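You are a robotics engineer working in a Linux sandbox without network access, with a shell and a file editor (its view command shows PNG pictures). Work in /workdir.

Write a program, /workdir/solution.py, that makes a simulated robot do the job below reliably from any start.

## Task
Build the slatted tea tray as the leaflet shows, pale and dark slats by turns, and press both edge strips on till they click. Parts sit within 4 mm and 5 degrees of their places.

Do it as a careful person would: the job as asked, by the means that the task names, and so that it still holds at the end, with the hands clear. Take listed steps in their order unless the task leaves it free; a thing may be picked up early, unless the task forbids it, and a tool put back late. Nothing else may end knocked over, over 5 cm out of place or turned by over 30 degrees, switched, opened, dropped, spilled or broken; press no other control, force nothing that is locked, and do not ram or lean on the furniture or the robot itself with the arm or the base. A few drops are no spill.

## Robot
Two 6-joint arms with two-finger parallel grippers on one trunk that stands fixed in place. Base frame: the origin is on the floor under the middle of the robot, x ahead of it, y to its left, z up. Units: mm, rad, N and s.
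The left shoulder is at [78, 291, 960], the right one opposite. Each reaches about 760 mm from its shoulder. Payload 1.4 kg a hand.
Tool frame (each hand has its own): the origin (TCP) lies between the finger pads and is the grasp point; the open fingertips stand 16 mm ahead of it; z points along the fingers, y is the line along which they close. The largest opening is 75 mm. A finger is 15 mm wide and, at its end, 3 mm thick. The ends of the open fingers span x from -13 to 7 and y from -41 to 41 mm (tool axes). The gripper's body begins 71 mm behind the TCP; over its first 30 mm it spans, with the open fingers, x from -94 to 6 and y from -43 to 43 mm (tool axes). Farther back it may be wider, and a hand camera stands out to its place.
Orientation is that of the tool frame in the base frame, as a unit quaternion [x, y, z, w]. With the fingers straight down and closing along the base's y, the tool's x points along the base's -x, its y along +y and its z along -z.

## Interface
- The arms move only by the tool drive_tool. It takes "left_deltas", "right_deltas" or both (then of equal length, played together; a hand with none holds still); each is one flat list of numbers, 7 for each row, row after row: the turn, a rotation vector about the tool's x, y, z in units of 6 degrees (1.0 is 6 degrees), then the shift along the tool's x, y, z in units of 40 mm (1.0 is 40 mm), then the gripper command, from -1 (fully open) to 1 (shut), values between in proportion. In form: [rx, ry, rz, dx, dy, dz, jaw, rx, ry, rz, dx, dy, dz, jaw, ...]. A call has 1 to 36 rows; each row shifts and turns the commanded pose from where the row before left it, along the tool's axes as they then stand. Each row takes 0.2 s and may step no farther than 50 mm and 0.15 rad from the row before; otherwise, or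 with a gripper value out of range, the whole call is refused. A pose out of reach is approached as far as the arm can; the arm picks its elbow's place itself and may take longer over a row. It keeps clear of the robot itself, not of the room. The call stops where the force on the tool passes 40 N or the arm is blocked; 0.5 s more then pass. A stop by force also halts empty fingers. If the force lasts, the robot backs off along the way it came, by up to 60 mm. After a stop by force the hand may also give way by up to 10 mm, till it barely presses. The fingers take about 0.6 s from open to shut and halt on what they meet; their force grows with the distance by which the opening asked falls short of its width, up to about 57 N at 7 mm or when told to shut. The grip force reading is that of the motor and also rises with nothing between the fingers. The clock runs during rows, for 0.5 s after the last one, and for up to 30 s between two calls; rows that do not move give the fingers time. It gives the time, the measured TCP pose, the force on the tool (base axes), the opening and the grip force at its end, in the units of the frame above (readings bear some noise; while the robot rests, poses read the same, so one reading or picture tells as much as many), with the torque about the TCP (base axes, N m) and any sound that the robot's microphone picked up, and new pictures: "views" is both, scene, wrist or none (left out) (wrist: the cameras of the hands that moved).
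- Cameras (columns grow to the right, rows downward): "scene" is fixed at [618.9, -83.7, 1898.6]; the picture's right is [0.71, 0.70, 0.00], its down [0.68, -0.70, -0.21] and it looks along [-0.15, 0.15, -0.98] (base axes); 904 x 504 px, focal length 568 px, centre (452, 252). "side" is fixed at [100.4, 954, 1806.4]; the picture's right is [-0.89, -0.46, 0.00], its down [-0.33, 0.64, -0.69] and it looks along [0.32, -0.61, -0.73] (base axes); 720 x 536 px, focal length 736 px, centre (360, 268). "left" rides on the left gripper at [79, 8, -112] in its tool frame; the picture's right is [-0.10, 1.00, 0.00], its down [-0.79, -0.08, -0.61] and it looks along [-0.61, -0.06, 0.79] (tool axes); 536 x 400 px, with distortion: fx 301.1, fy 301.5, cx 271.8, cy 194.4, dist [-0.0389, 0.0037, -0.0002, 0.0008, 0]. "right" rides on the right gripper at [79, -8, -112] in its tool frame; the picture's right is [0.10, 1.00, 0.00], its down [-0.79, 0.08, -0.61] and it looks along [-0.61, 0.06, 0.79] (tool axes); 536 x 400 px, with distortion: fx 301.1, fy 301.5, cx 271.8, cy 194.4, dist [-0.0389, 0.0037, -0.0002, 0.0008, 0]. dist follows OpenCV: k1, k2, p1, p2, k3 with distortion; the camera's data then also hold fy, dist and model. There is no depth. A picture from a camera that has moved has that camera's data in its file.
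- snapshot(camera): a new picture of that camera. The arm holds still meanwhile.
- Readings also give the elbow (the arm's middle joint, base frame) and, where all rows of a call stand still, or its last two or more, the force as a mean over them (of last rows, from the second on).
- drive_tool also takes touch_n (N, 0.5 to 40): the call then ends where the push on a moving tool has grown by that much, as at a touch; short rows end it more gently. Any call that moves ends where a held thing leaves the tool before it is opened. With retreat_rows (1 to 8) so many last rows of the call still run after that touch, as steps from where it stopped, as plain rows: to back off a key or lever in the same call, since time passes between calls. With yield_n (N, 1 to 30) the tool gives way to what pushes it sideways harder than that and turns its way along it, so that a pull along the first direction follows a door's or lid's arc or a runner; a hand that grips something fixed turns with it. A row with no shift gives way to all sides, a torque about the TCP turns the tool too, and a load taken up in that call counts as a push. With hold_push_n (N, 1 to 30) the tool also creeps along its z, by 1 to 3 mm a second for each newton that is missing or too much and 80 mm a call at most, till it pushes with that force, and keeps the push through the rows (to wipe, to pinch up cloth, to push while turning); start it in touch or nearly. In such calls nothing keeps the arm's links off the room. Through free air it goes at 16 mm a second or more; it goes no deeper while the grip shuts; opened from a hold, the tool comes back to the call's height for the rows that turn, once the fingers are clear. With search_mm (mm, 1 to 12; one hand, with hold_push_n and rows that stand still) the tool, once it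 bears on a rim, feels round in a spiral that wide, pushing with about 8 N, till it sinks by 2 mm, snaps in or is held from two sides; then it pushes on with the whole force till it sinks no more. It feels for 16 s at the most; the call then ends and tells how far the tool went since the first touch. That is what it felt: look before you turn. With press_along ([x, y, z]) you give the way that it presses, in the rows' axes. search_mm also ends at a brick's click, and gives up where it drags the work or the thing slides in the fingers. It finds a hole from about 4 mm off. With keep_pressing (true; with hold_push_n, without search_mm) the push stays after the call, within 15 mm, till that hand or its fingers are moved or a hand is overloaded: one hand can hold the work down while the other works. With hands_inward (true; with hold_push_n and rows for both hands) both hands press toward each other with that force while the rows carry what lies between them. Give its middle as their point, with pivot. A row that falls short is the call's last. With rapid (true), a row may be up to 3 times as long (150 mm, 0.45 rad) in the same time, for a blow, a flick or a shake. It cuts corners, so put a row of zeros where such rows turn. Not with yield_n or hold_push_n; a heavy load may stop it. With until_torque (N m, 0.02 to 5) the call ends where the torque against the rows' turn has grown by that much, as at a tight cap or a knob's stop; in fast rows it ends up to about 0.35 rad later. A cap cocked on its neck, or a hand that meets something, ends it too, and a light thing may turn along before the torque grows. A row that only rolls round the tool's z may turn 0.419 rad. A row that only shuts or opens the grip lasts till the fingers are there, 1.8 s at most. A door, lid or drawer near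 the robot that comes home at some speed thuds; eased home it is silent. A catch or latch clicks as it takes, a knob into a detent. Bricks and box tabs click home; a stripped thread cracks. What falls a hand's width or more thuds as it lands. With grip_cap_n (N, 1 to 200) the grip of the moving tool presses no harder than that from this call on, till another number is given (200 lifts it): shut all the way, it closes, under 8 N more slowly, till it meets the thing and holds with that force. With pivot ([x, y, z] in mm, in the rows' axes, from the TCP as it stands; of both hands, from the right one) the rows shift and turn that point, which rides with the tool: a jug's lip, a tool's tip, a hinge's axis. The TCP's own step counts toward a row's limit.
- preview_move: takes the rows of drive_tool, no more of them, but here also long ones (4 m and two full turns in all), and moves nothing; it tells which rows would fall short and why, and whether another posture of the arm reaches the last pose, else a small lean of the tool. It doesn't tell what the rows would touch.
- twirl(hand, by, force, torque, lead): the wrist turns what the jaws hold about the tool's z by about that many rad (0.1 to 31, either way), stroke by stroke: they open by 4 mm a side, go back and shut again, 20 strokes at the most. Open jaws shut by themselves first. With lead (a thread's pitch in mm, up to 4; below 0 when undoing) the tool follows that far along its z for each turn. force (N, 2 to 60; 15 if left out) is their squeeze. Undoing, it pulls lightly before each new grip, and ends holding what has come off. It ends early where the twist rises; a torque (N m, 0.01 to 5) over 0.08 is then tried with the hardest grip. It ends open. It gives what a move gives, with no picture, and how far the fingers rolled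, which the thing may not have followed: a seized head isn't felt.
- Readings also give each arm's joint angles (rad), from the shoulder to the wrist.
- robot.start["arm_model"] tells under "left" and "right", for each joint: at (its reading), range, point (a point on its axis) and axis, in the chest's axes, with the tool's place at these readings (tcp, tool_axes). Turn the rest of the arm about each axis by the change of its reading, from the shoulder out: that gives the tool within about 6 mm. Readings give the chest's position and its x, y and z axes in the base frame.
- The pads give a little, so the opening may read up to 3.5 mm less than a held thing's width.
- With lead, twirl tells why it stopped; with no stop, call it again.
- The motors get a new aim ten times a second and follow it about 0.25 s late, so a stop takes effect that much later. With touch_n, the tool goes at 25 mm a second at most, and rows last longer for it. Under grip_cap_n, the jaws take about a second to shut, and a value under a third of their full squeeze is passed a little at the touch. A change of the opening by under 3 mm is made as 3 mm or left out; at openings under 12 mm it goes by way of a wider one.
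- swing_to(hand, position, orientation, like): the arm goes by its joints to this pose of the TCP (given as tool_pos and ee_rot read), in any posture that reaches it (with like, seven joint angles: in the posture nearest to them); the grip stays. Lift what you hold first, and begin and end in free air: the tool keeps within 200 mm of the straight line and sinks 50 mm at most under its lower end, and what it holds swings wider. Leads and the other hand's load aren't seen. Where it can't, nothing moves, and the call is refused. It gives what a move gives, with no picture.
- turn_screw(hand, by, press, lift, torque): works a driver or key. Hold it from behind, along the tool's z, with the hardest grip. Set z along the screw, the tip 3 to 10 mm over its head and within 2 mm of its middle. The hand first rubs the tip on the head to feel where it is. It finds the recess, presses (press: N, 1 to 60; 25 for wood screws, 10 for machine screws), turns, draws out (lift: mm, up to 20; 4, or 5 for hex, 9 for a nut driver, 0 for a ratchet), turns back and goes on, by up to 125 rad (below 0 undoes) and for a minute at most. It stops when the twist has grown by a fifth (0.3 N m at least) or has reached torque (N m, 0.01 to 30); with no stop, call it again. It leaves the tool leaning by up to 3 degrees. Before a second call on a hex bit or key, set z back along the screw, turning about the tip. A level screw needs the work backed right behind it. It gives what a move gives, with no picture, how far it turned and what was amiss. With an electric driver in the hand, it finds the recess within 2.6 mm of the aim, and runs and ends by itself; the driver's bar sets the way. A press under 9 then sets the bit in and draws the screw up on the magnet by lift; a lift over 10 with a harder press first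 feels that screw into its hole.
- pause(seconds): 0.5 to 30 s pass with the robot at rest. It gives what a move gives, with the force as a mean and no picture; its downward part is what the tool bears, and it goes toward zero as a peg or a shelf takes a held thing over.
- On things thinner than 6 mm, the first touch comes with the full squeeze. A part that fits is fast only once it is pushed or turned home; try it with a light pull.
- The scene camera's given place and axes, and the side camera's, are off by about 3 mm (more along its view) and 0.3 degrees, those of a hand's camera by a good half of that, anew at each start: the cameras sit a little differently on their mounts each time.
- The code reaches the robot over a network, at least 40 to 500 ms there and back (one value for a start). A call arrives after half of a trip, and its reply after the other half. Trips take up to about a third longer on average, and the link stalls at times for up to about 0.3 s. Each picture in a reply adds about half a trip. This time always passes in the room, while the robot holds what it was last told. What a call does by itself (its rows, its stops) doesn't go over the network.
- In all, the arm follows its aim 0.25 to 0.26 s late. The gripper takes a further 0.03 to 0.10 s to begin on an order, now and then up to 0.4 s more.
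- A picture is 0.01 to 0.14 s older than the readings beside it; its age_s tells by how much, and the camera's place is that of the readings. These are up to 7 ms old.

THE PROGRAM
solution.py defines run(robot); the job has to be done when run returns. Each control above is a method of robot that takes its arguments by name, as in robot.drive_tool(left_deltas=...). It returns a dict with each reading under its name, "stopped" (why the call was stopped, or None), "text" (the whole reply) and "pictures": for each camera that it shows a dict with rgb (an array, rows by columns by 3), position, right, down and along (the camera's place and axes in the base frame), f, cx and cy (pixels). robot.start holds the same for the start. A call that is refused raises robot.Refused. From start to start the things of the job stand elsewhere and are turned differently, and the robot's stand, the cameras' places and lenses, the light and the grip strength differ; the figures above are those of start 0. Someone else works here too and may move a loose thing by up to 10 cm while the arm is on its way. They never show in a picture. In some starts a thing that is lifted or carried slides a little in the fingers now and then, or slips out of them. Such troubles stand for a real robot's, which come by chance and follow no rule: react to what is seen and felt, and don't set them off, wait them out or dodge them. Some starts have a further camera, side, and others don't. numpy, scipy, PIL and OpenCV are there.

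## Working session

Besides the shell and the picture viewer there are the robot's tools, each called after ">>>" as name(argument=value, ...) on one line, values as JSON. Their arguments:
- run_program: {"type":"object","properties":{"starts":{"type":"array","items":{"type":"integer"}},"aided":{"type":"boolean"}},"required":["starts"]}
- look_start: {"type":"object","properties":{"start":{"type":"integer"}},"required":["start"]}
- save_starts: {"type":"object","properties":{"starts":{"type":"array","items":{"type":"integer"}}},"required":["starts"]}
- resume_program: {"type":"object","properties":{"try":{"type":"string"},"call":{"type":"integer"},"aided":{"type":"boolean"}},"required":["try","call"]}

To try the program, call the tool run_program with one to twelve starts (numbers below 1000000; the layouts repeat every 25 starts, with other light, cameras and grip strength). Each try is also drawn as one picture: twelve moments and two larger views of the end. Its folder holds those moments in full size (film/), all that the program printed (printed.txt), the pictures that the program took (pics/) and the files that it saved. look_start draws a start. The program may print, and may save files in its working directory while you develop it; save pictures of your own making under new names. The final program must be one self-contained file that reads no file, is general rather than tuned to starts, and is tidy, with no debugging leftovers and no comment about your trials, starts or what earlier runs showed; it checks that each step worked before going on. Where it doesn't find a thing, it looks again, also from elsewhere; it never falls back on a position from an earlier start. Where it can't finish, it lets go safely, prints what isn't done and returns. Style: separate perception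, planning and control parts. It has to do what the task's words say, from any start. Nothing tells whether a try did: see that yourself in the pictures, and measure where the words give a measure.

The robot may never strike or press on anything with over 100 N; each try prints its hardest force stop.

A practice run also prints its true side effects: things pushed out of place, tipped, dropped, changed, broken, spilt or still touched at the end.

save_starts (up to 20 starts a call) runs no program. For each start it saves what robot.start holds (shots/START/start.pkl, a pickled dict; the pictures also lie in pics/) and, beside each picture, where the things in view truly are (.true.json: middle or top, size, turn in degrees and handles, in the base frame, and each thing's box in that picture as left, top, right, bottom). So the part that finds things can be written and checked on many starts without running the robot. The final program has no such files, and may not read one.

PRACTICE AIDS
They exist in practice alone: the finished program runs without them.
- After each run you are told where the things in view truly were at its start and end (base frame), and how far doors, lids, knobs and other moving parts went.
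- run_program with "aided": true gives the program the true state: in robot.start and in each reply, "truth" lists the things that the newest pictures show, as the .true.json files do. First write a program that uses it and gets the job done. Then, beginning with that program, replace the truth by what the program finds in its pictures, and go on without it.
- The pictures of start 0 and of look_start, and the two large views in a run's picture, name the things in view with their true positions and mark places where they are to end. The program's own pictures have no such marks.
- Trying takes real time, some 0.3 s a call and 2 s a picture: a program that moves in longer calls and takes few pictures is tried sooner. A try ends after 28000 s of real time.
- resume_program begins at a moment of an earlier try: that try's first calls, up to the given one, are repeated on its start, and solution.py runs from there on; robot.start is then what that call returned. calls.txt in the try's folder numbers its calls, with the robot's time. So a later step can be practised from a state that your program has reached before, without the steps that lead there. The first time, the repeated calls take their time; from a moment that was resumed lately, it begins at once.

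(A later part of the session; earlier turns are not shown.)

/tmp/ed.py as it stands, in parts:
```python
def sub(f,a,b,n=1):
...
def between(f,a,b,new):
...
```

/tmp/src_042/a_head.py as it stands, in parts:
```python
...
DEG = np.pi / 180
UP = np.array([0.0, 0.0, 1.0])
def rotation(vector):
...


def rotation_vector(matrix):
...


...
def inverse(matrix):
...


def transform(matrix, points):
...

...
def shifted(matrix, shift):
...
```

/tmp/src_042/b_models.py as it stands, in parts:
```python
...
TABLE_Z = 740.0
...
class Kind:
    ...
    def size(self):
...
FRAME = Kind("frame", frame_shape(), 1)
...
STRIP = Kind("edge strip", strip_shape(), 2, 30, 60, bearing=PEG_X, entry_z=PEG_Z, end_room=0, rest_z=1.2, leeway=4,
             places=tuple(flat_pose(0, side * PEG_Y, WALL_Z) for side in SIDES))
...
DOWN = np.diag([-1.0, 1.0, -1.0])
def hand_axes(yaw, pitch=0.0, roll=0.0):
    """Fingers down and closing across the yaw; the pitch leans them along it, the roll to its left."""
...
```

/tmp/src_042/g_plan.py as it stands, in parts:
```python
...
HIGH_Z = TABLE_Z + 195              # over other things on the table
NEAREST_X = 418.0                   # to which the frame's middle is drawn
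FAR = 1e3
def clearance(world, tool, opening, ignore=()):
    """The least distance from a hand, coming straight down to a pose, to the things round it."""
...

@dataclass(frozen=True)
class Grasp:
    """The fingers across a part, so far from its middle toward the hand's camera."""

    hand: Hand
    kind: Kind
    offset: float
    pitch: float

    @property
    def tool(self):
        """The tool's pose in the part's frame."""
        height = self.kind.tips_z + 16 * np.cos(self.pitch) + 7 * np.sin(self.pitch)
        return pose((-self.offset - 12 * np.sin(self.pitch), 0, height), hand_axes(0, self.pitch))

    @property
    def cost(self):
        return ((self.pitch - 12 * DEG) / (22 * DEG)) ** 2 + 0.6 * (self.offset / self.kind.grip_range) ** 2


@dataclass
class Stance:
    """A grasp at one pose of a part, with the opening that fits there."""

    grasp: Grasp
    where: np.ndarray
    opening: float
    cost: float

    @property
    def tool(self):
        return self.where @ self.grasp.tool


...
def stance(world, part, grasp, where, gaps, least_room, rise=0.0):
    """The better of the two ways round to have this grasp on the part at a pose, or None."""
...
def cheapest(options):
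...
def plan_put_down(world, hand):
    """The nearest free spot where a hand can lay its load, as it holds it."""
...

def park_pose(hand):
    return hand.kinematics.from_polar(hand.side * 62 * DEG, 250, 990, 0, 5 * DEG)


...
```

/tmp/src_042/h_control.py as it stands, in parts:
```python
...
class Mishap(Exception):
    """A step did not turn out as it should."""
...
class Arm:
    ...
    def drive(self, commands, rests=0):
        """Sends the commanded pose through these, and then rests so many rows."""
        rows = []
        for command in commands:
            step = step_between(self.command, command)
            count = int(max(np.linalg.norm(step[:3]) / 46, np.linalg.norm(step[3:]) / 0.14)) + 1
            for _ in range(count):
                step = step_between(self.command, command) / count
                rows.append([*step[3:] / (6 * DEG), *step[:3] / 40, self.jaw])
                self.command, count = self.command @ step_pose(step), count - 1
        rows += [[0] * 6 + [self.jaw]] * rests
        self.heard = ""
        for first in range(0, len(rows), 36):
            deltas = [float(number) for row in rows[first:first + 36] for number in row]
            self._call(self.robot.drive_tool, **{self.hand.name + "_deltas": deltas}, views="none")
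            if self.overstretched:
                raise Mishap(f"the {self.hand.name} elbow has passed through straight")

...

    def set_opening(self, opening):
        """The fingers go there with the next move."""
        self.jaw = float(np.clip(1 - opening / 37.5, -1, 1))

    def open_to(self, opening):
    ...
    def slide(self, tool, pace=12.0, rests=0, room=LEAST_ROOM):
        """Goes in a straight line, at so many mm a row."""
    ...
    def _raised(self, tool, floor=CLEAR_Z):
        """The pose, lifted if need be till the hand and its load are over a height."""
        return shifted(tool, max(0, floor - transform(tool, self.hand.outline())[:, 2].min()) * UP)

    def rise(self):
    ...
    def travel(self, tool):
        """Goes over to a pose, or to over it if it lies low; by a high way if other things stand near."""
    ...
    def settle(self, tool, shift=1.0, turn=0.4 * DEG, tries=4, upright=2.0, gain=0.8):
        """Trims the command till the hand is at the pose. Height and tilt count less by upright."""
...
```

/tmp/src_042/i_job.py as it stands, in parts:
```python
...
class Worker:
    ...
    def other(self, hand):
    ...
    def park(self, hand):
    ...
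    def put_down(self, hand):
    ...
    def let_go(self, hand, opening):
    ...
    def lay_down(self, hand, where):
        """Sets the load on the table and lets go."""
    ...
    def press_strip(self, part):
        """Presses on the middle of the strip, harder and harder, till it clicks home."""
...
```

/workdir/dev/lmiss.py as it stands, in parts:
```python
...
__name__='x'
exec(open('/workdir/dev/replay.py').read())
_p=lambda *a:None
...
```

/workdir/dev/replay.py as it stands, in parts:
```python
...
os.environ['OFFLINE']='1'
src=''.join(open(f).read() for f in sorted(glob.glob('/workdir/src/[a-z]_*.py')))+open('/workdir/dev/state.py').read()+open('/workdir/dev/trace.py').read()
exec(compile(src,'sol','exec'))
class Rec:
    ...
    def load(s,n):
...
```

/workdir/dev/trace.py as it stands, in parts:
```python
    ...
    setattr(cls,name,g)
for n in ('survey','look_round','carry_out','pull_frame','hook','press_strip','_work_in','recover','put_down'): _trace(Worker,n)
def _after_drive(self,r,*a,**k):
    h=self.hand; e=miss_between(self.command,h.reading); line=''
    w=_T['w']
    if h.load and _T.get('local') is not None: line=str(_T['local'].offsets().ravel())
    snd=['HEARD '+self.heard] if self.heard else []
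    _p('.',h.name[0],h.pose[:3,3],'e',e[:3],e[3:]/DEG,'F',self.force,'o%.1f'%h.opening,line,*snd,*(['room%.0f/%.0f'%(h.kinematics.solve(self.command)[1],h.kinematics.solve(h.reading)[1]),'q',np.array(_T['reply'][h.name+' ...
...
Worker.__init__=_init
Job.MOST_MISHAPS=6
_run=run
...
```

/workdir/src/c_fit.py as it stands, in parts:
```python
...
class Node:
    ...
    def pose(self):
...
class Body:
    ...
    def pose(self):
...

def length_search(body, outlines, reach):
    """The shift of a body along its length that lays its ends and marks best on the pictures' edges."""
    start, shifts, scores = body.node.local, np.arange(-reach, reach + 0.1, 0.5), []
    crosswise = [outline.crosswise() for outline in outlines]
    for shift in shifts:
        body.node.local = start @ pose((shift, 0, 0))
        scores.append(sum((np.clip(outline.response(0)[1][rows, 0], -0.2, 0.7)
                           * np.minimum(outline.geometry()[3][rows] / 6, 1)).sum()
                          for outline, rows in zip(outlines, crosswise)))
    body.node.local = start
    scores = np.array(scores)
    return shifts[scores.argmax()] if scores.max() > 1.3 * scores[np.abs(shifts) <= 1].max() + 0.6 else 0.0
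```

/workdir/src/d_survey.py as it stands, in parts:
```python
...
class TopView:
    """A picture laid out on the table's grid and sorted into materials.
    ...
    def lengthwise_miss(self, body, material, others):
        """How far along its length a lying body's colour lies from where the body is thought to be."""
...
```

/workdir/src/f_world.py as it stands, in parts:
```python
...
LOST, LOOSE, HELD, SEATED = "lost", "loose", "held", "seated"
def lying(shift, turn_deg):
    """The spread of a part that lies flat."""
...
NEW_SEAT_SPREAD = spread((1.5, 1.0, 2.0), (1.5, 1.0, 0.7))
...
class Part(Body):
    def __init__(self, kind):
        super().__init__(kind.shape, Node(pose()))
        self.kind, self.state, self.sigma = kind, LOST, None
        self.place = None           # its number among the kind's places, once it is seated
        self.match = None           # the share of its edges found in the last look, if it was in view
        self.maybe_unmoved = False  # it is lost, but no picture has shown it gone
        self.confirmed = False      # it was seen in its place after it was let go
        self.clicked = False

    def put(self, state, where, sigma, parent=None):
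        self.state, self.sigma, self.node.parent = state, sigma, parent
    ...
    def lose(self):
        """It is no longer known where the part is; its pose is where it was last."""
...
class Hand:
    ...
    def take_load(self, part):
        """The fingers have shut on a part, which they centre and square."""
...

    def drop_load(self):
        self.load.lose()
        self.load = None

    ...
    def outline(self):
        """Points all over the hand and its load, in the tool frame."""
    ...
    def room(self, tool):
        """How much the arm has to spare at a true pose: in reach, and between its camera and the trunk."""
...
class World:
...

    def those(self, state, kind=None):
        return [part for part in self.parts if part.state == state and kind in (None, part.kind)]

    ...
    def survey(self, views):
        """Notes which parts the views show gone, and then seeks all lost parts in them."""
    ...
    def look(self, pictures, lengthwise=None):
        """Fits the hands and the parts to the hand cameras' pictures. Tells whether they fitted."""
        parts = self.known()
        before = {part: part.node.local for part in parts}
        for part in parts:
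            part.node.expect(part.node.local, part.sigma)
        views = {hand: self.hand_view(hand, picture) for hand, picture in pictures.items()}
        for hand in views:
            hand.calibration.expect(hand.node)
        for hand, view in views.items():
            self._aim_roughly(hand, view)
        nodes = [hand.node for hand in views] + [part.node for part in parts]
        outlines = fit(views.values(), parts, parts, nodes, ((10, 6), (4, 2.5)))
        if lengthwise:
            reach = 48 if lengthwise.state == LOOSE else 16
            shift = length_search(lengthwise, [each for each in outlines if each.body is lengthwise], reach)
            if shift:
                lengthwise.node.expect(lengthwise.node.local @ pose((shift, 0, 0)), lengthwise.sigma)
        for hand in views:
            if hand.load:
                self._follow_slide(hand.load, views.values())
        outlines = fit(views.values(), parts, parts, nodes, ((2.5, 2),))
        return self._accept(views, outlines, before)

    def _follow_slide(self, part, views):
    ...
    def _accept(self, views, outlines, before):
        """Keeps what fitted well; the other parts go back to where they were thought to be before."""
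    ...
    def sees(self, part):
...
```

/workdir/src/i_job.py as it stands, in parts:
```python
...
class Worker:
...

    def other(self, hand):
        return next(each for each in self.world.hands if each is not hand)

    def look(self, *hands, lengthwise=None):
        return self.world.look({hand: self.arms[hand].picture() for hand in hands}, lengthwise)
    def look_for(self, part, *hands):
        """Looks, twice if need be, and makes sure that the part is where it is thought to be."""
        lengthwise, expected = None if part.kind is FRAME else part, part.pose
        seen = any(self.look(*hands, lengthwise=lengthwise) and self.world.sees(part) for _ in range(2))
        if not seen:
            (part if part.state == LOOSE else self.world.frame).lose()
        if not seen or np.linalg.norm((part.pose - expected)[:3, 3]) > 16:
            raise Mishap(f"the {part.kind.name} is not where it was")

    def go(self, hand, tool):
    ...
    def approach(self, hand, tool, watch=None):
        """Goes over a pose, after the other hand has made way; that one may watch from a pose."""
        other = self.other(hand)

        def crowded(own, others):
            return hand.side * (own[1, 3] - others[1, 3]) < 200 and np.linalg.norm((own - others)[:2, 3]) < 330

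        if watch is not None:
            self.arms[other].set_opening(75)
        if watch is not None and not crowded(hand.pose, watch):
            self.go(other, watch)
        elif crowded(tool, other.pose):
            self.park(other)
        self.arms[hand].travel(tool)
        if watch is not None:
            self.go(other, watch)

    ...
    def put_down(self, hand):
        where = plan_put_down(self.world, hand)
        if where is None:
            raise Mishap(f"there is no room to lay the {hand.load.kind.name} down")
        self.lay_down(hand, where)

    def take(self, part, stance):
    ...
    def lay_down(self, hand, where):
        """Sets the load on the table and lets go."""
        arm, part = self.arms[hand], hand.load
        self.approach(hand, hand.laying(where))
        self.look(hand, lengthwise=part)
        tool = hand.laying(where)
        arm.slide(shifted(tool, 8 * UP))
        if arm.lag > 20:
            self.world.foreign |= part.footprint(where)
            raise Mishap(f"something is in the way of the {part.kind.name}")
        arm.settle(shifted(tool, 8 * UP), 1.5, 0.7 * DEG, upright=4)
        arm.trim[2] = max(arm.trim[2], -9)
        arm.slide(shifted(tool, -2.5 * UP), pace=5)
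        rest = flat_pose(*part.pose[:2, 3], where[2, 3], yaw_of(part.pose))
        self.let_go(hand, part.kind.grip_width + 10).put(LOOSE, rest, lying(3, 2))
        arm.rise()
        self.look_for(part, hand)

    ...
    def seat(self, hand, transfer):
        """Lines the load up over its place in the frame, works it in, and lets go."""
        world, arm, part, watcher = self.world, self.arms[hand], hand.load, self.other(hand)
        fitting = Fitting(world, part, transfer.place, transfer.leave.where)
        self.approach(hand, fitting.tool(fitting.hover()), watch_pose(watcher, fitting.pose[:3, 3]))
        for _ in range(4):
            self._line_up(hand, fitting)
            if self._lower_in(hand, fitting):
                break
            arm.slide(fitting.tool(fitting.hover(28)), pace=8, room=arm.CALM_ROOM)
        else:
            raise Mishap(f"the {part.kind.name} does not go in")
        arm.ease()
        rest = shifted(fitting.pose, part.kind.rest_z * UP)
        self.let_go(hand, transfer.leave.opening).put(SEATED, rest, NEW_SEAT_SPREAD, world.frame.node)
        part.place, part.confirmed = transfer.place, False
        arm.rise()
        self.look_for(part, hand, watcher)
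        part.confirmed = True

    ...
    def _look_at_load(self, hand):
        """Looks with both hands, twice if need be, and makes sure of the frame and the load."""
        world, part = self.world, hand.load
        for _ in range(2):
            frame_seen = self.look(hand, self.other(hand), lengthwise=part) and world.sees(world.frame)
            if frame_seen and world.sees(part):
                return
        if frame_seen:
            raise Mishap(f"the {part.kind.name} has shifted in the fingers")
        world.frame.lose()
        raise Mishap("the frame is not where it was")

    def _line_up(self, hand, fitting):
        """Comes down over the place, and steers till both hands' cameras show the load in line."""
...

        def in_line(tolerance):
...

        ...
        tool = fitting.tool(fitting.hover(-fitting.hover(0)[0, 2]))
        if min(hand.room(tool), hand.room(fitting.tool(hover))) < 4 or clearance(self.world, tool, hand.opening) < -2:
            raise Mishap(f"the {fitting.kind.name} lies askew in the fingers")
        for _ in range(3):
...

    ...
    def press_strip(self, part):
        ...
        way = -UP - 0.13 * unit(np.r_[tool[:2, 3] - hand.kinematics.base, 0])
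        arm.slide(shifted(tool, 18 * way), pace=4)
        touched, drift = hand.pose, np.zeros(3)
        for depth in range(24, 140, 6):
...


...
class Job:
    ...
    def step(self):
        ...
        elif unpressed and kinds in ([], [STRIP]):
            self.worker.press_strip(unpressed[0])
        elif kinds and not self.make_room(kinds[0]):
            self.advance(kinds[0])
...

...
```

```bash
cd /workdir && cat /tmp/lm.log; pgrep -f lmiss | wc -l; cp -r src /tmp/src_pre_flip; cat > /tmp/e1.py <<'EOF'
import sys; sys.path.insert(0,'/workdir/dev')
from ed import *
# lengthwise check
sub('src/f_world.py','''            reach = 48 if lengthwise.state == LOOSE else 16
            shift = length_search(lengthwise, [each for each in outlines if each.body is lengthwise], reach)
''','''            shift = length_search(lengthwise, [each for each in outlines if each.body is lengthwise])
''')
sub('src/c_fit.py','def length_search(body, outlines, reach):','def length_search(body, outlines, reach=16):')
sub('src/f_world.py','''        return self._accept(views, outlines, before)
''','''        fitted = self._accept(views, outlines, before)
        if fitted and lengthwise and lengthwise.state == LOOSE and self._slid_along(lengthwise, views.values()):
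            lengthwise.match = 0.0
        return fitted

    def _slid_along(self, part, views):
        """Whether a loose part has been moved along its length, which leaves its long edges where they were."""
        others = [other for other in self.those(LOOSE) if other is not part]
        return any(abs(TopView(view, others + [part]).lengthwise_miss(part, part.kind.material, others)) > 14
                   for view in views)
''')
sub('src/i_job.py','''        lengthwise, expected = None if part.kind is FRAME else part, part.pose
        seen = any(self.look(*hands, lengthwise=lengthwise) and self.world.sees(part) for _ in range(2))
        if not seen:
            (part if part.state == LOOSE else self.world.frame).lose()
        if not seen or np.linalg.norm((part.pose - expected)[:3, 3]) > 16:
            raise Mishap(f"the {part.kind.name} is not where it was")
''','''        lengthwise = None if part.kind is FRAME else part
        if not any(self.look(*hands, lengthwise=lengthwise) and self.world.sees(part) for _ in range(2)):
            (part if part.state == LOOSE else self.world.frame).lose()
            raise Mishap(f"the {part.kind.name} is not where it was")
''')
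# laying a load down after a mishap
sub('src/i_job.py','''        where = plan_put_down(self.world, hand)
        if where is None:
            raise Mishap(f"there is no room to lay the {hand.load.kind.name} down")
        self.lay_down(hand, where)
''','''        """Lays the load wherever there is room. The next survey finds it afresh."""
        part, where = hand.load, plan_put_down(self.world, hand)
        if where is None:
            raise Mishap(f"there is no room to lay the {part.kind.name} down")
        self.lay_down(hand, where)
        part.lose()
''')
sub('src/i_job.py','''        if arm.lag > 20:
''','''        if arm.lag > (20 if hand.load_tilt() < 10 * DEG else 45):
''')
sub('src/i_job.py','''        if min(hand.room(tool), hand.room(fitting.tool(hover))) < 4 or clearance(self.world, tool, hand.opening) < -2:
''','''        room = min(hand.room(tool), hand.room(fitting.tool(hover)))
        if room < 4 or clearance(self.world, tool, hand.opening) < -2 or hand.load_tilt() > 24 * DEG:
''')
sub('src/f_world.py','''    def drop_load(self):''','''    def load_tilt(self):
        """How far the load has turned in the fingers since they shut on it."""
        return np.linalg.norm(rotation_vector((self.first_grip @ self.load.node.local)[:3, :3]))

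    def drop_load(self):''')
sub('src/g_plan.py','''NEAREST_X =''','''CEILING_Z = TABLE_Z + 235           # up to which the wrist can keep the fingers pointing down
NEAREST_X =''')
sub('src/h_control.py','''        return shifted(tool, max(0, floor - transform(tool, self.hand.outline())[:, 2].min()) * UP)
''','''        lowest = transform(tool, self.hand.outline())[:, 2].min()
        return shifted(tool, max(0, min(floor - lowest, CEILING_Z - tool[2, 3])) * UP)
''')
# turning a strip over
sub('src/g_plan.py','''        height = self.kind.tips_z + 16 * np.cos(self.pitch) + 7 * np.sin(self.pitch)
''','''        height = self.kind.tips_z + 16 * np.cos(self.pitch) + 7 * abs(np.sin(self.pitch))
''')
sub('src/g_plan.py','''def park_pose(hand):''','''@dataclass
class Handover:
    """One hand holds a strip on end, and the other takes it from its underside."""

    take: Stance
    receive: Grasp
    offered: np.ndarray     # the two tools' poses as it changes hands
    accepted: np.ndarray


HANDOVER_SPOT = np.array([400.0, 0.0, TABLE_Z + 250])
HANDOVER_PITCH = -15 * DEG


def plan_handover(world, strip):
    """The easiest way to lift a strip off its pegs and turn it over."""
    takes = [taking(world, strip, Grasp(hand, STRIP, 25, HANDOVER_PITCH)) for hand in world.hands]
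    take = cheapest(filter(None, takes))
    if take is None:
        return None
    giver = take.grasp.hand
    receive = Grasp(world.other(giver), STRIP, -25, HANDOVER_PITCH)
    on_end = pose(HANDOVER_SPOT, hand_axes(-giver.side * 90 * DEG, 90 * DEG) @ DOWN)
    underside = on_end @ pose((0, 0, STRIP.size[2]), rotation((np.pi, 0, 0)))
    return Handover(take, receive, on_end @ take.grasp.tool, underside @ receive.tool @ pose((0, 0, 10)))


def level_pose(hand):
    """A pose beside the handover's spot, with the strip level and high enough to be swung on end."""
    return pose(HANDOVER_SPOT + (0, hand.side * 40, -30), hand_axes(-hand.side * 90 * DEG, HANDOVER_PITCH))


def park_pose(hand):''')
sub('src/i_job.py','''    def other(self, hand):
        return next(each for each in self.world.hands if each is not hand)

''','')
sub('src/i_job.py','''        other = self.other(hand)
''','''        other = self.world.other(hand)
''')
sub('src/i_job.py','''hand.load, self.other(hand)
''','''hand.load, self.world.other(hand)
''')
sub('src/i_job.py','self.look(hand, self.other(hand), lengthwise=part)','self.look(*world.hands, lengthwise=part)') if 0 else sub('src/i_job.py','self.look(hand, self.other(hand), lengthwise=part)','self.look(hand, world.other(hand), lengthwise=part)')
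sub('src/f_world.py','''    def those(self, state, kind=None):''','''    def other(self, hand):
        return next(each for each in self.hands if each is not hand)

    def those(self, state, kind=None):''')
sub('src/f_world.py','''        self.clicked = False
''','''        self.clicked = False
        self.vain_presses = 0       # with the whole force, since it was seated
''')
sub('src/h_control.py','''        self.heard = ""
        for first''','''        for first''')
between('src/i_job.py','''        arm.slide(shifted(tool, 18 * way), pace=4)
''','''

# =====''','''        arm.heard = ""
        arm.slide(shifted(tool, 18 * way), pace=4)
        touched, drift = hand.pose, np.zeros(3)
        for depth in range(24, 140, 6):
            if arm.heard_click() or arm.force[2] > 32 or np.linalg.norm(drift) > 6:
                break
            arm.slide(shifted(tool, depth * way - 2 * drift), pace=4)
            drift = (hand.pose - touched)[:3, 3] * (1, 1, 0)
        part.vain_presses += arm.force[2] > 30
        arm.slide(shifted(tool, 18 * UP), pace=10)
        part.clicked = arm.heard_click()
        arm.rise()
        if not part.clicked:
            raise Mishap("the edge strip did not click")

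    def turn_over(self, strip):
        """A strip looks alike from both sides, but clicks only the right way up. Lays it down turned over."""
        handover = plan_handover(self.world, strip)
        if handover is None:
            raise Mishap("no hand reaches the edge strip")
        giver, taker = handover.take.grasp.hand, handover.receive.hand
        self.park(taker)
        self._lift_off(strip, handover.take)
        self._hand_over(handover)
        self.park(giver)
        self.arms[taker].travel(level_pose(taker))
        self.put_down(taker)
        self.survey()

    def _lift_off(self, strip, stance):
        """Draws a strip off its pegs, unless the frame comes along."""
        hand, frame = stance.grasp.hand, self.world.frame
        arm, seat = self.arms[hand], inverse(frame.pose) @ strip.pose
        strip.put(LOOSE, strip.pose, lying(1, 1))
        self.take(strip, stance)
        gripped = hand.pose
        arm.slide(shifted(gripped, 24 * UP), pace=3)
        if not (self.look(hand) and self.world.sees(frame)):
            arm.slide(gripped, pace=3)
            self.let_go(hand, stance.opening).put(SEATED, frame.pose @ seat, NEW_SEAT_SPREAD, frame.node)
            raise Mishap("the edge strip does not come off")
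        strip.place, strip.vain_presses = None, 0

    def _hand_over(self, handover):
        giver, taker = handover.take.grasp.hand, handover.receive.hand
        giving, taking, aback = self.arms[giver], self.arms[taker], pose((0, 0, -70))
        giving.travel(level_pose(giver))
        giving.travel(handover.offered)
        giving.settle(handover.offered, 3.0, 2 * DEG, upright=1)
        taking.set_opening(75)
        taking.travel(handover.accepted @ aback)
        taking.slide(handover.accepted, pace=8)
        taking.settle(handover.accepted, 3.0, 2 * DEG, upright=1)
        taking.open_to(0)
        if abs(taker.opening - STRIP.grip_width) > 4:
            taking.open_to(75)
            taking.slide(handover.accepted @ aback)
            self.park(taker)
            giving.travel(level_pose(giver))
            raise Mishap("the other hand did not get hold of the edge strip")
        strip = self.let_go(giver, 75)
        strip.put(LOOSE, taker.pose @ inverse(handover.receive.tool), None)
        taker.take_load(strip)
        giving.slide(handover.offered @ aback)
''')
sub('src/h_control.py','''    def set_opening(self, opening):''','''    def heard_click(self):
        return "snap" in self.heard or "click" in self.heard

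    def set_opening(self, opening):''')
sub('src/i_job.py','''            self.worker.press_strip(unpressed[0])
''','''            remedy = self.worker.press_strip if unpressed[0].vain_presses < 2 else self.worker.turn_over
            remedy(unpressed[0])
''')
sub('dev/trace.py',"'recover','put_down')","'recover','put_down','turn_over','_hand_over')")
sub('dev/trace.py',"snd=['HEARD '+self.heard] if self.heard else []","snd=['HEARD '+self.heard] if self.heard!=getattr(self,'told','') and self.heard else []; self.told=self.heard")
sub('dev/trace.py',"Job.MOST_MISHAPS=6","Job.MOST_MISHAPS=12")
EOF
cat dev/state.py
```

```text
3
def dump_world(w):
    nodes=[None,w.frame.node]+[h.node for h in w.hands]
    return dict(parts=[(p.state,p.node.local,p.sigma,nodes.index(p.node.parent),p.place) for p in w.parts],clicked=[p.clicked for p in w.parts],
      hands=[(h.calibration.faults.copy(),h.calibration.covariance.copy(),h.calibration.play,h.calibration.reading,h.opening,w.parts.index(h.load) if h.load else None,h.camera.local) for h in w.hands],
      cams={k:(n.local,n.mean,n.covariance) for k,n in w.cameras.items()},
      masks=[None if m is None else np.packbits(m) for m in (w.table,w.foreign,w.ground)])
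def load_world(w,d):
    nodes=[None,w.frame.node]+[h.node for h in w.hands]
    for p,(st,loc,sg,par,pl) in zip(w.parts,d['parts']):
        p.state,p.sigma,p.node.parent,p.place=st,sg,nodes[par],pl; p.confirmed=True; p.node.expect(loc,sg)
    for h,(f,c,pl,r,o,l,cam) in zip(w.hands,d['hands']):
        k=h.calibration; k.faults,k.covariance,k.play,k.reading=f.copy(),c.copy(),pl,r; h.opening=o; h.load=None if l is None else w.parts[l]
        h.node.local=k.true_pose(r); h.camera.local=cam; h.first_grip=None if l is None else inverse(h.load.node.local)
    for p,c in zip(w.parts,d.get('clicked',[])): p.clicked=c
    for k,(l,m,c) in d['cams'].items(): w.cameras[k].local=l
    w.table,w.foreign,w.ground=[None if m is None else np.unpackbits(m)[:GRID.shape[0]*GRID.shape[1]].reshape(GRID.shape[:2])>0 for m in d['masks']]
def overlay(views,outlines,scale=1.5):
    ims=[]
    for v in views.values():
        im=np.clip(v.image,0,255).astype(np.uint8)[...,::-1].copy(); im=cv2.resize(im,None,fx=scale,fy=scale)
        for o in outlines:
            if o.view is v:
                for q,w,e in zip(o.geometry()[1],o.weights,o.misses()):
                    cv2.circle(im,tuple(int(c) for c in ((q+0.5)*scale-0.5)*16),14,(0,255,0) if w>0 and abs(e)<0.6 else (255,255,0) if w>0 and abs(e)<1.2 else (0,0,255),-1,cv2.LINE_AA,4)
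        ims.append(im)
    return np.hstack(ims)
```

```bash
cd /workdir; pgrep -f lmiss; cat /tmp/lm.log | tail -50; cat /tmp/e1.py; wc -l src/*
```

```text
12321
12420
12422
import sys; sys.path.insert(0,'/workdir/dev')
from ed import *
# lengthwise check
sub('src/f_world.py','''            reach = 48 if lengthwise.state == LOOSE else 16
            shift = length_search(lengthwise, [each for each in outlines if each.body is lengthwise], reach)
''','''            shift = length_search(lengthwise, [each for each in outlines if each.body is lengthwise])
''')
sub('src/c_fit.py','def length_search(body, outlines, reach):','def length_search(body, outlines, reach=16):')
sub('src/f_world.py','''        return self._accept(views, outlines, before)
''','''        fitted = self._accept(views, outlines, before)
        if fitted and lengthwise and lengthwise.state == LOOSE and self._slid_along(lengthwise, views.values()):
            lengthwise.match = 0.0
        return fitted

    def _slid_along(self, part, views):
        """Whether a loose part has been moved along its length, which leaves its long edges where they were."""
        others = [other for other in self.those(LOOSE) if other is not part]
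        return any(abs(TopView(view, others + [part]).lengthwise_miss(part, part.kind.material, others)) > 14
                   for view in views)
''')
sub('src/i_job.py','''        lengthwise, expected = None if part.kind is FRAME else part, part.pose
        seen = any(self.look(*hands, lengthwise=lengthwise) and self.world.sees(part) for _ in range(2))
        if not seen:
            (part if part.state == LOOSE else self.world.frame).lose()
        if not seen or np.linalg.norm((part.pose - expected)[:3, 3]) > 16:
            raise Mishap(f"the {part.kind.name} is not where it was")
''','''        lengthwise = None if part.kind is FRAME else part
        if not any(self.look(*hands, lengthwise=lengthwise) and self.world.sees(part) for _ in range(2)):
            (part if part.state == LOOSE else self.world.frame).lose()
            raise Mishap(f"the {part.kind.name} is not where it was")
''')
# laying a load down after a mishap
sub('src/i_job.py','''        where = plan_put_down(self.world, hand)
        if where is None:
            raise Mishap(f"there is no room to lay the {hand.load.kind.name} down")
        self.lay_down(hand, where)
''','''        """Lays the load wherever there is room. The next survey finds it afresh."""
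        part, where = hand.load, plan_put_down(self.world, hand)
        if where is None:
            raise Mishap(f"there is no room to lay the {part.kind.name} down")
        self.lay_down(hand, where)
        part.lose()
''')
sub('src/i_job.py','''        if arm.lag > 20:
''','''        if arm.lag > (20 if hand.load_tilt() < 10 * DEG else 45):
''')
sub('src/i_job.py','''        if min(hand.room(tool), hand.room(fitting.tool(hover))) < 4 or clearance(self.world, tool, hand.opening) < -2:
''','''        room = min(hand.room(tool), hand.room(fitting.tool(hover)))
        if room < 4 or clearance(self.world, tool, hand.opening) < -2 or hand.load_tilt() > 24 * DEG:
''')
sub('src/f_world.py','''    def drop_load(self):''','''    def load_tilt(self):
        """How far the load has turned in the fingers since they shut on it."""
        return np.linalg.norm(rotation_vector((self.first_grip @ self.load.node.local)[:3, :3]))

    def drop_load(self):''')
sub('src/g_plan.py','''NEAREST_X =''','''CEILING_Z = TABLE_Z + 235           # up to which the wrist can keep the fingers pointing down
NEAREST_X =''')
sub('src/h_control.py','''        return shifted(tool, max(0, floor - transform(tool, self.hand.outline())[:, 2].min()) * UP)
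''','''        lowest = transform(tool, self.hand.outline())[:, 2].min()
        return shifted(tool, max(0, min(floor - lowest, CEILING_Z - tool[2, 3])) * UP)
''')
# turning a strip over
sub('src/g_plan.py','''        height = self.kind.tips_z + 16 * np.cos(self.pitch) + 7 * np.sin(self.pitch)
''','''        height = self.kind.tips_z + 16 * np.cos(self.pitch) + 7 * abs(np.sin(self.pitch))
''')
sub('src/g_plan.py','''def park_pose(hand):''','''@dataclass
class Handover:
    """One hand holds a strip on end, and the other takes it from its underside."""

    take: Stance
    receive: Grasp
    offered: np.ndarray     # the two tools' poses as it changes hands
    accepted: np.ndarray


HANDOVER_SPOT = np.array([400.0, 0.0, TABLE_Z + 250])
HANDOVER_PITCH = -15 * DEG


def plan_handover(world, strip):
    """The easiest way to lift a strip off its pegs and turn it over."""
    takes = [taking(world, strip, Grasp(hand, STRIP, 25, HANDOVER_PITCH)) for hand in world.hands]
    take = cheapest(filter(None, takes))
    if take is None:
        return None
    giver = take.grasp.hand
    receive = Grasp(world.other(giver), STRIP, -25, HANDOVER_PITCH)
    on_end = pose(HANDOVER_SPOT, hand_axes(-giver.side * 90 * DEG, 90 * DEG) @ DOWN)
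    underside = on_end @ pose((0, 0, STRIP.size[2]), rotation((np.pi, 0, 0)))
    return Handover(take, receive, on_end @ take.grasp.tool, underside @ receive.tool @ pose((0, 0, 10)))


def level_pose(hand):
    """A pose beside the handover's spot, with the strip level and high enough to be swung on end."""
    return pose(HANDOVER_SPOT + (0, hand.side * 40, -30), hand_axes(-hand.side * 90 * DEG, HANDOVER_PITCH))


def park_pose(hand):''')
sub('src/i_job.py','''    def other(self, hand):
        return next(each for each in self.world.hands if each is not hand)

''','')
sub('src/i_job.py','''        other = self.other(hand)
''','''        other = self.world.other(hand)
''')
sub('src/i_job.py','''hand.load, self.other(hand)
''','''hand.load, self.world.other(hand)
''')
sub('src/i_job.py','self.look(hand, self.other(hand), lengthwise=part)','self.look(*world.hands, lengthwise=part)') if 0 else sub('src/i_job.py','self.look(hand, self.other(hand), lengthwise=part)','self.look(hand, world.other(hand), lengthwise=part)')
sub('src/f_world.py','''    def those(self, state, kind=None):''','''    def other(self, hand):
        return next(each for each in self.hands if each is not hand)

    def those(self, state, kind=None):''')
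sub('src/f_world.py','''        self.clicked = False
''','''        self.clicked = False
        self.vain_presses = 0       # with the whole force, since it was seated
''')
sub('src/h_control.py','''        self.heard = ""
        for first''','''        for first''')
between('src/i_job.py','''        arm.slide(shifted(tool, 18 * way), pace=4)
''','''

# =====''','''        arm.heard = ""
        arm.slide(shifted(tool, 18 * way), pace=4)
        touched, drift = hand.pose, np.zeros(3)
        for depth in range(24, 140, 6):
            if arm.heard_click() or arm.force[2] > 32 or np.linalg.norm(drift) > 6:
                break
            arm.slide(shifted(tool, depth * way - 2 * drift), pace=4)
            drift = (hand.pose - touched)[:3, 3] * (1, 1, 0)
        part.vain_presses += arm.force[2] > 30
        arm.slide(shifted(tool, 18 * UP), pace=10)
        part.clicked = arm.heard_click()
        arm.rise()
        if not part.clicked:
            raise Mishap("the edge strip did not click")

    def turn_over(self, strip):
        """A strip looks alike from both sides, but clicks only the right way up. Lays it down turned over."""
        handover = plan_handover(self.world, strip)
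        if handover is None:
            raise Mishap("no hand reaches the edge strip")
        giver, taker = handover.take.grasp.hand, handover.receive.hand
        self.park(taker)
        self._lift_off(strip, handover.take)
        self._hand_over(handover)
        self.park(giver)
        self.arms[taker].travel(level_pose(taker))
        self.put_down(taker)
        self.survey()

    def _lift_off(self, strip, stance):
        """Draws a strip off its pegs, unless the frame comes along."""
        hand, frame = stance.grasp.hand, self.world.frame
        arm, seat = self.arms[hand], inverse(frame.pose) @ strip.pose
        strip.put(LOOSE, strip.pose, lying(1, 1))
        self.take(strip, stance)
        gripped = hand.pose
        arm.slide(shifted(gripped, 24 * UP), pace=3)
        if not (self.look(hand) and self.world.sees(frame)):
            arm.slide(gripped, pace=3)
            self.let_go(hand, stance.opening).put(SEATED, frame.pose @ seat, NEW_SEAT_SPREAD, frame.node)
            raise Mishap("the edge strip does not come off")
        strip.place, strip.vain_presses = None, 0

    def _hand_over(self, handover):
        giver, taker = handover.take.grasp.hand, handover.receive.hand
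        giving, taking, aback = self.arms[giver], self.arms[taker], pose((0, 0, -70))
        giving.travel(level_pose(giver))
        giving.travel(handover.offered)
        giving.settle(handover.offered, 3.0, 2 * DEG, upright=1)
        taking.set_opening(75)
        taking.travel(handover.accepted @ aback)
        taking.slide(handover.accepted, pace=8)
        taking.settle(handover.accepted, 3.0, 2 * DEG, upright=1)
        taking.open_to(0)
        if abs(taker.opening - STRIP.grip_width) > 4:
            taking.open_to(75)
            taking.slide(handover.accepted @ aback)
            self.park(taker)
            giving.travel(level_pose(giver))
            raise Mishap("the other hand did not get hold of the edge strip")
        strip = self.let_go(giver, 75)
        strip.put(LOOSE, taker.pose @ inverse(handover.receive.tool), None)
        taker.take_load(strip)
        giving.slide(handover.offered @ aback)
''')
sub('src/h_control.py','''    def set_opening(self, opening):''','''    def heard_click(self):
        return "snap" in self.heard or "click" in self.heard

    def set_opening(self, opening):''')
sub('src/i_job.py','''            self.worker.press_strip(unpressed[0])
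''','''            remedy = self.worker.press_strip if unpressed[0].vain_presses < 2 else self.worker.turn_over
            remedy(unpressed[0])
''')
sub('dev/trace.py',"'recover','put_down')","'recover','put_down','turn_over','_hand_over')")
sub('dev/trace.py',"snd=['HEARD '+self.heard] if self.heard else []","snd=['HEARD '+self.heard] if self.heard!=getattr(self,'told','') and self.heard else []; self.told=self.heard")
sub('dev/trace.py',"Job.MOST_MISHAPS=6","Job.MOST_MISHAPS=12")
   162 src/a_head.py
   157 src/b_models.py
   322 src/c_fit.py
   152 src/d_survey.py
   139 src/e_kinematics.py
   302 src/f_world.py
   426 src/g_plan.py
   203 src/h_control.py
   471 src/i_job.py
  2334 total
```

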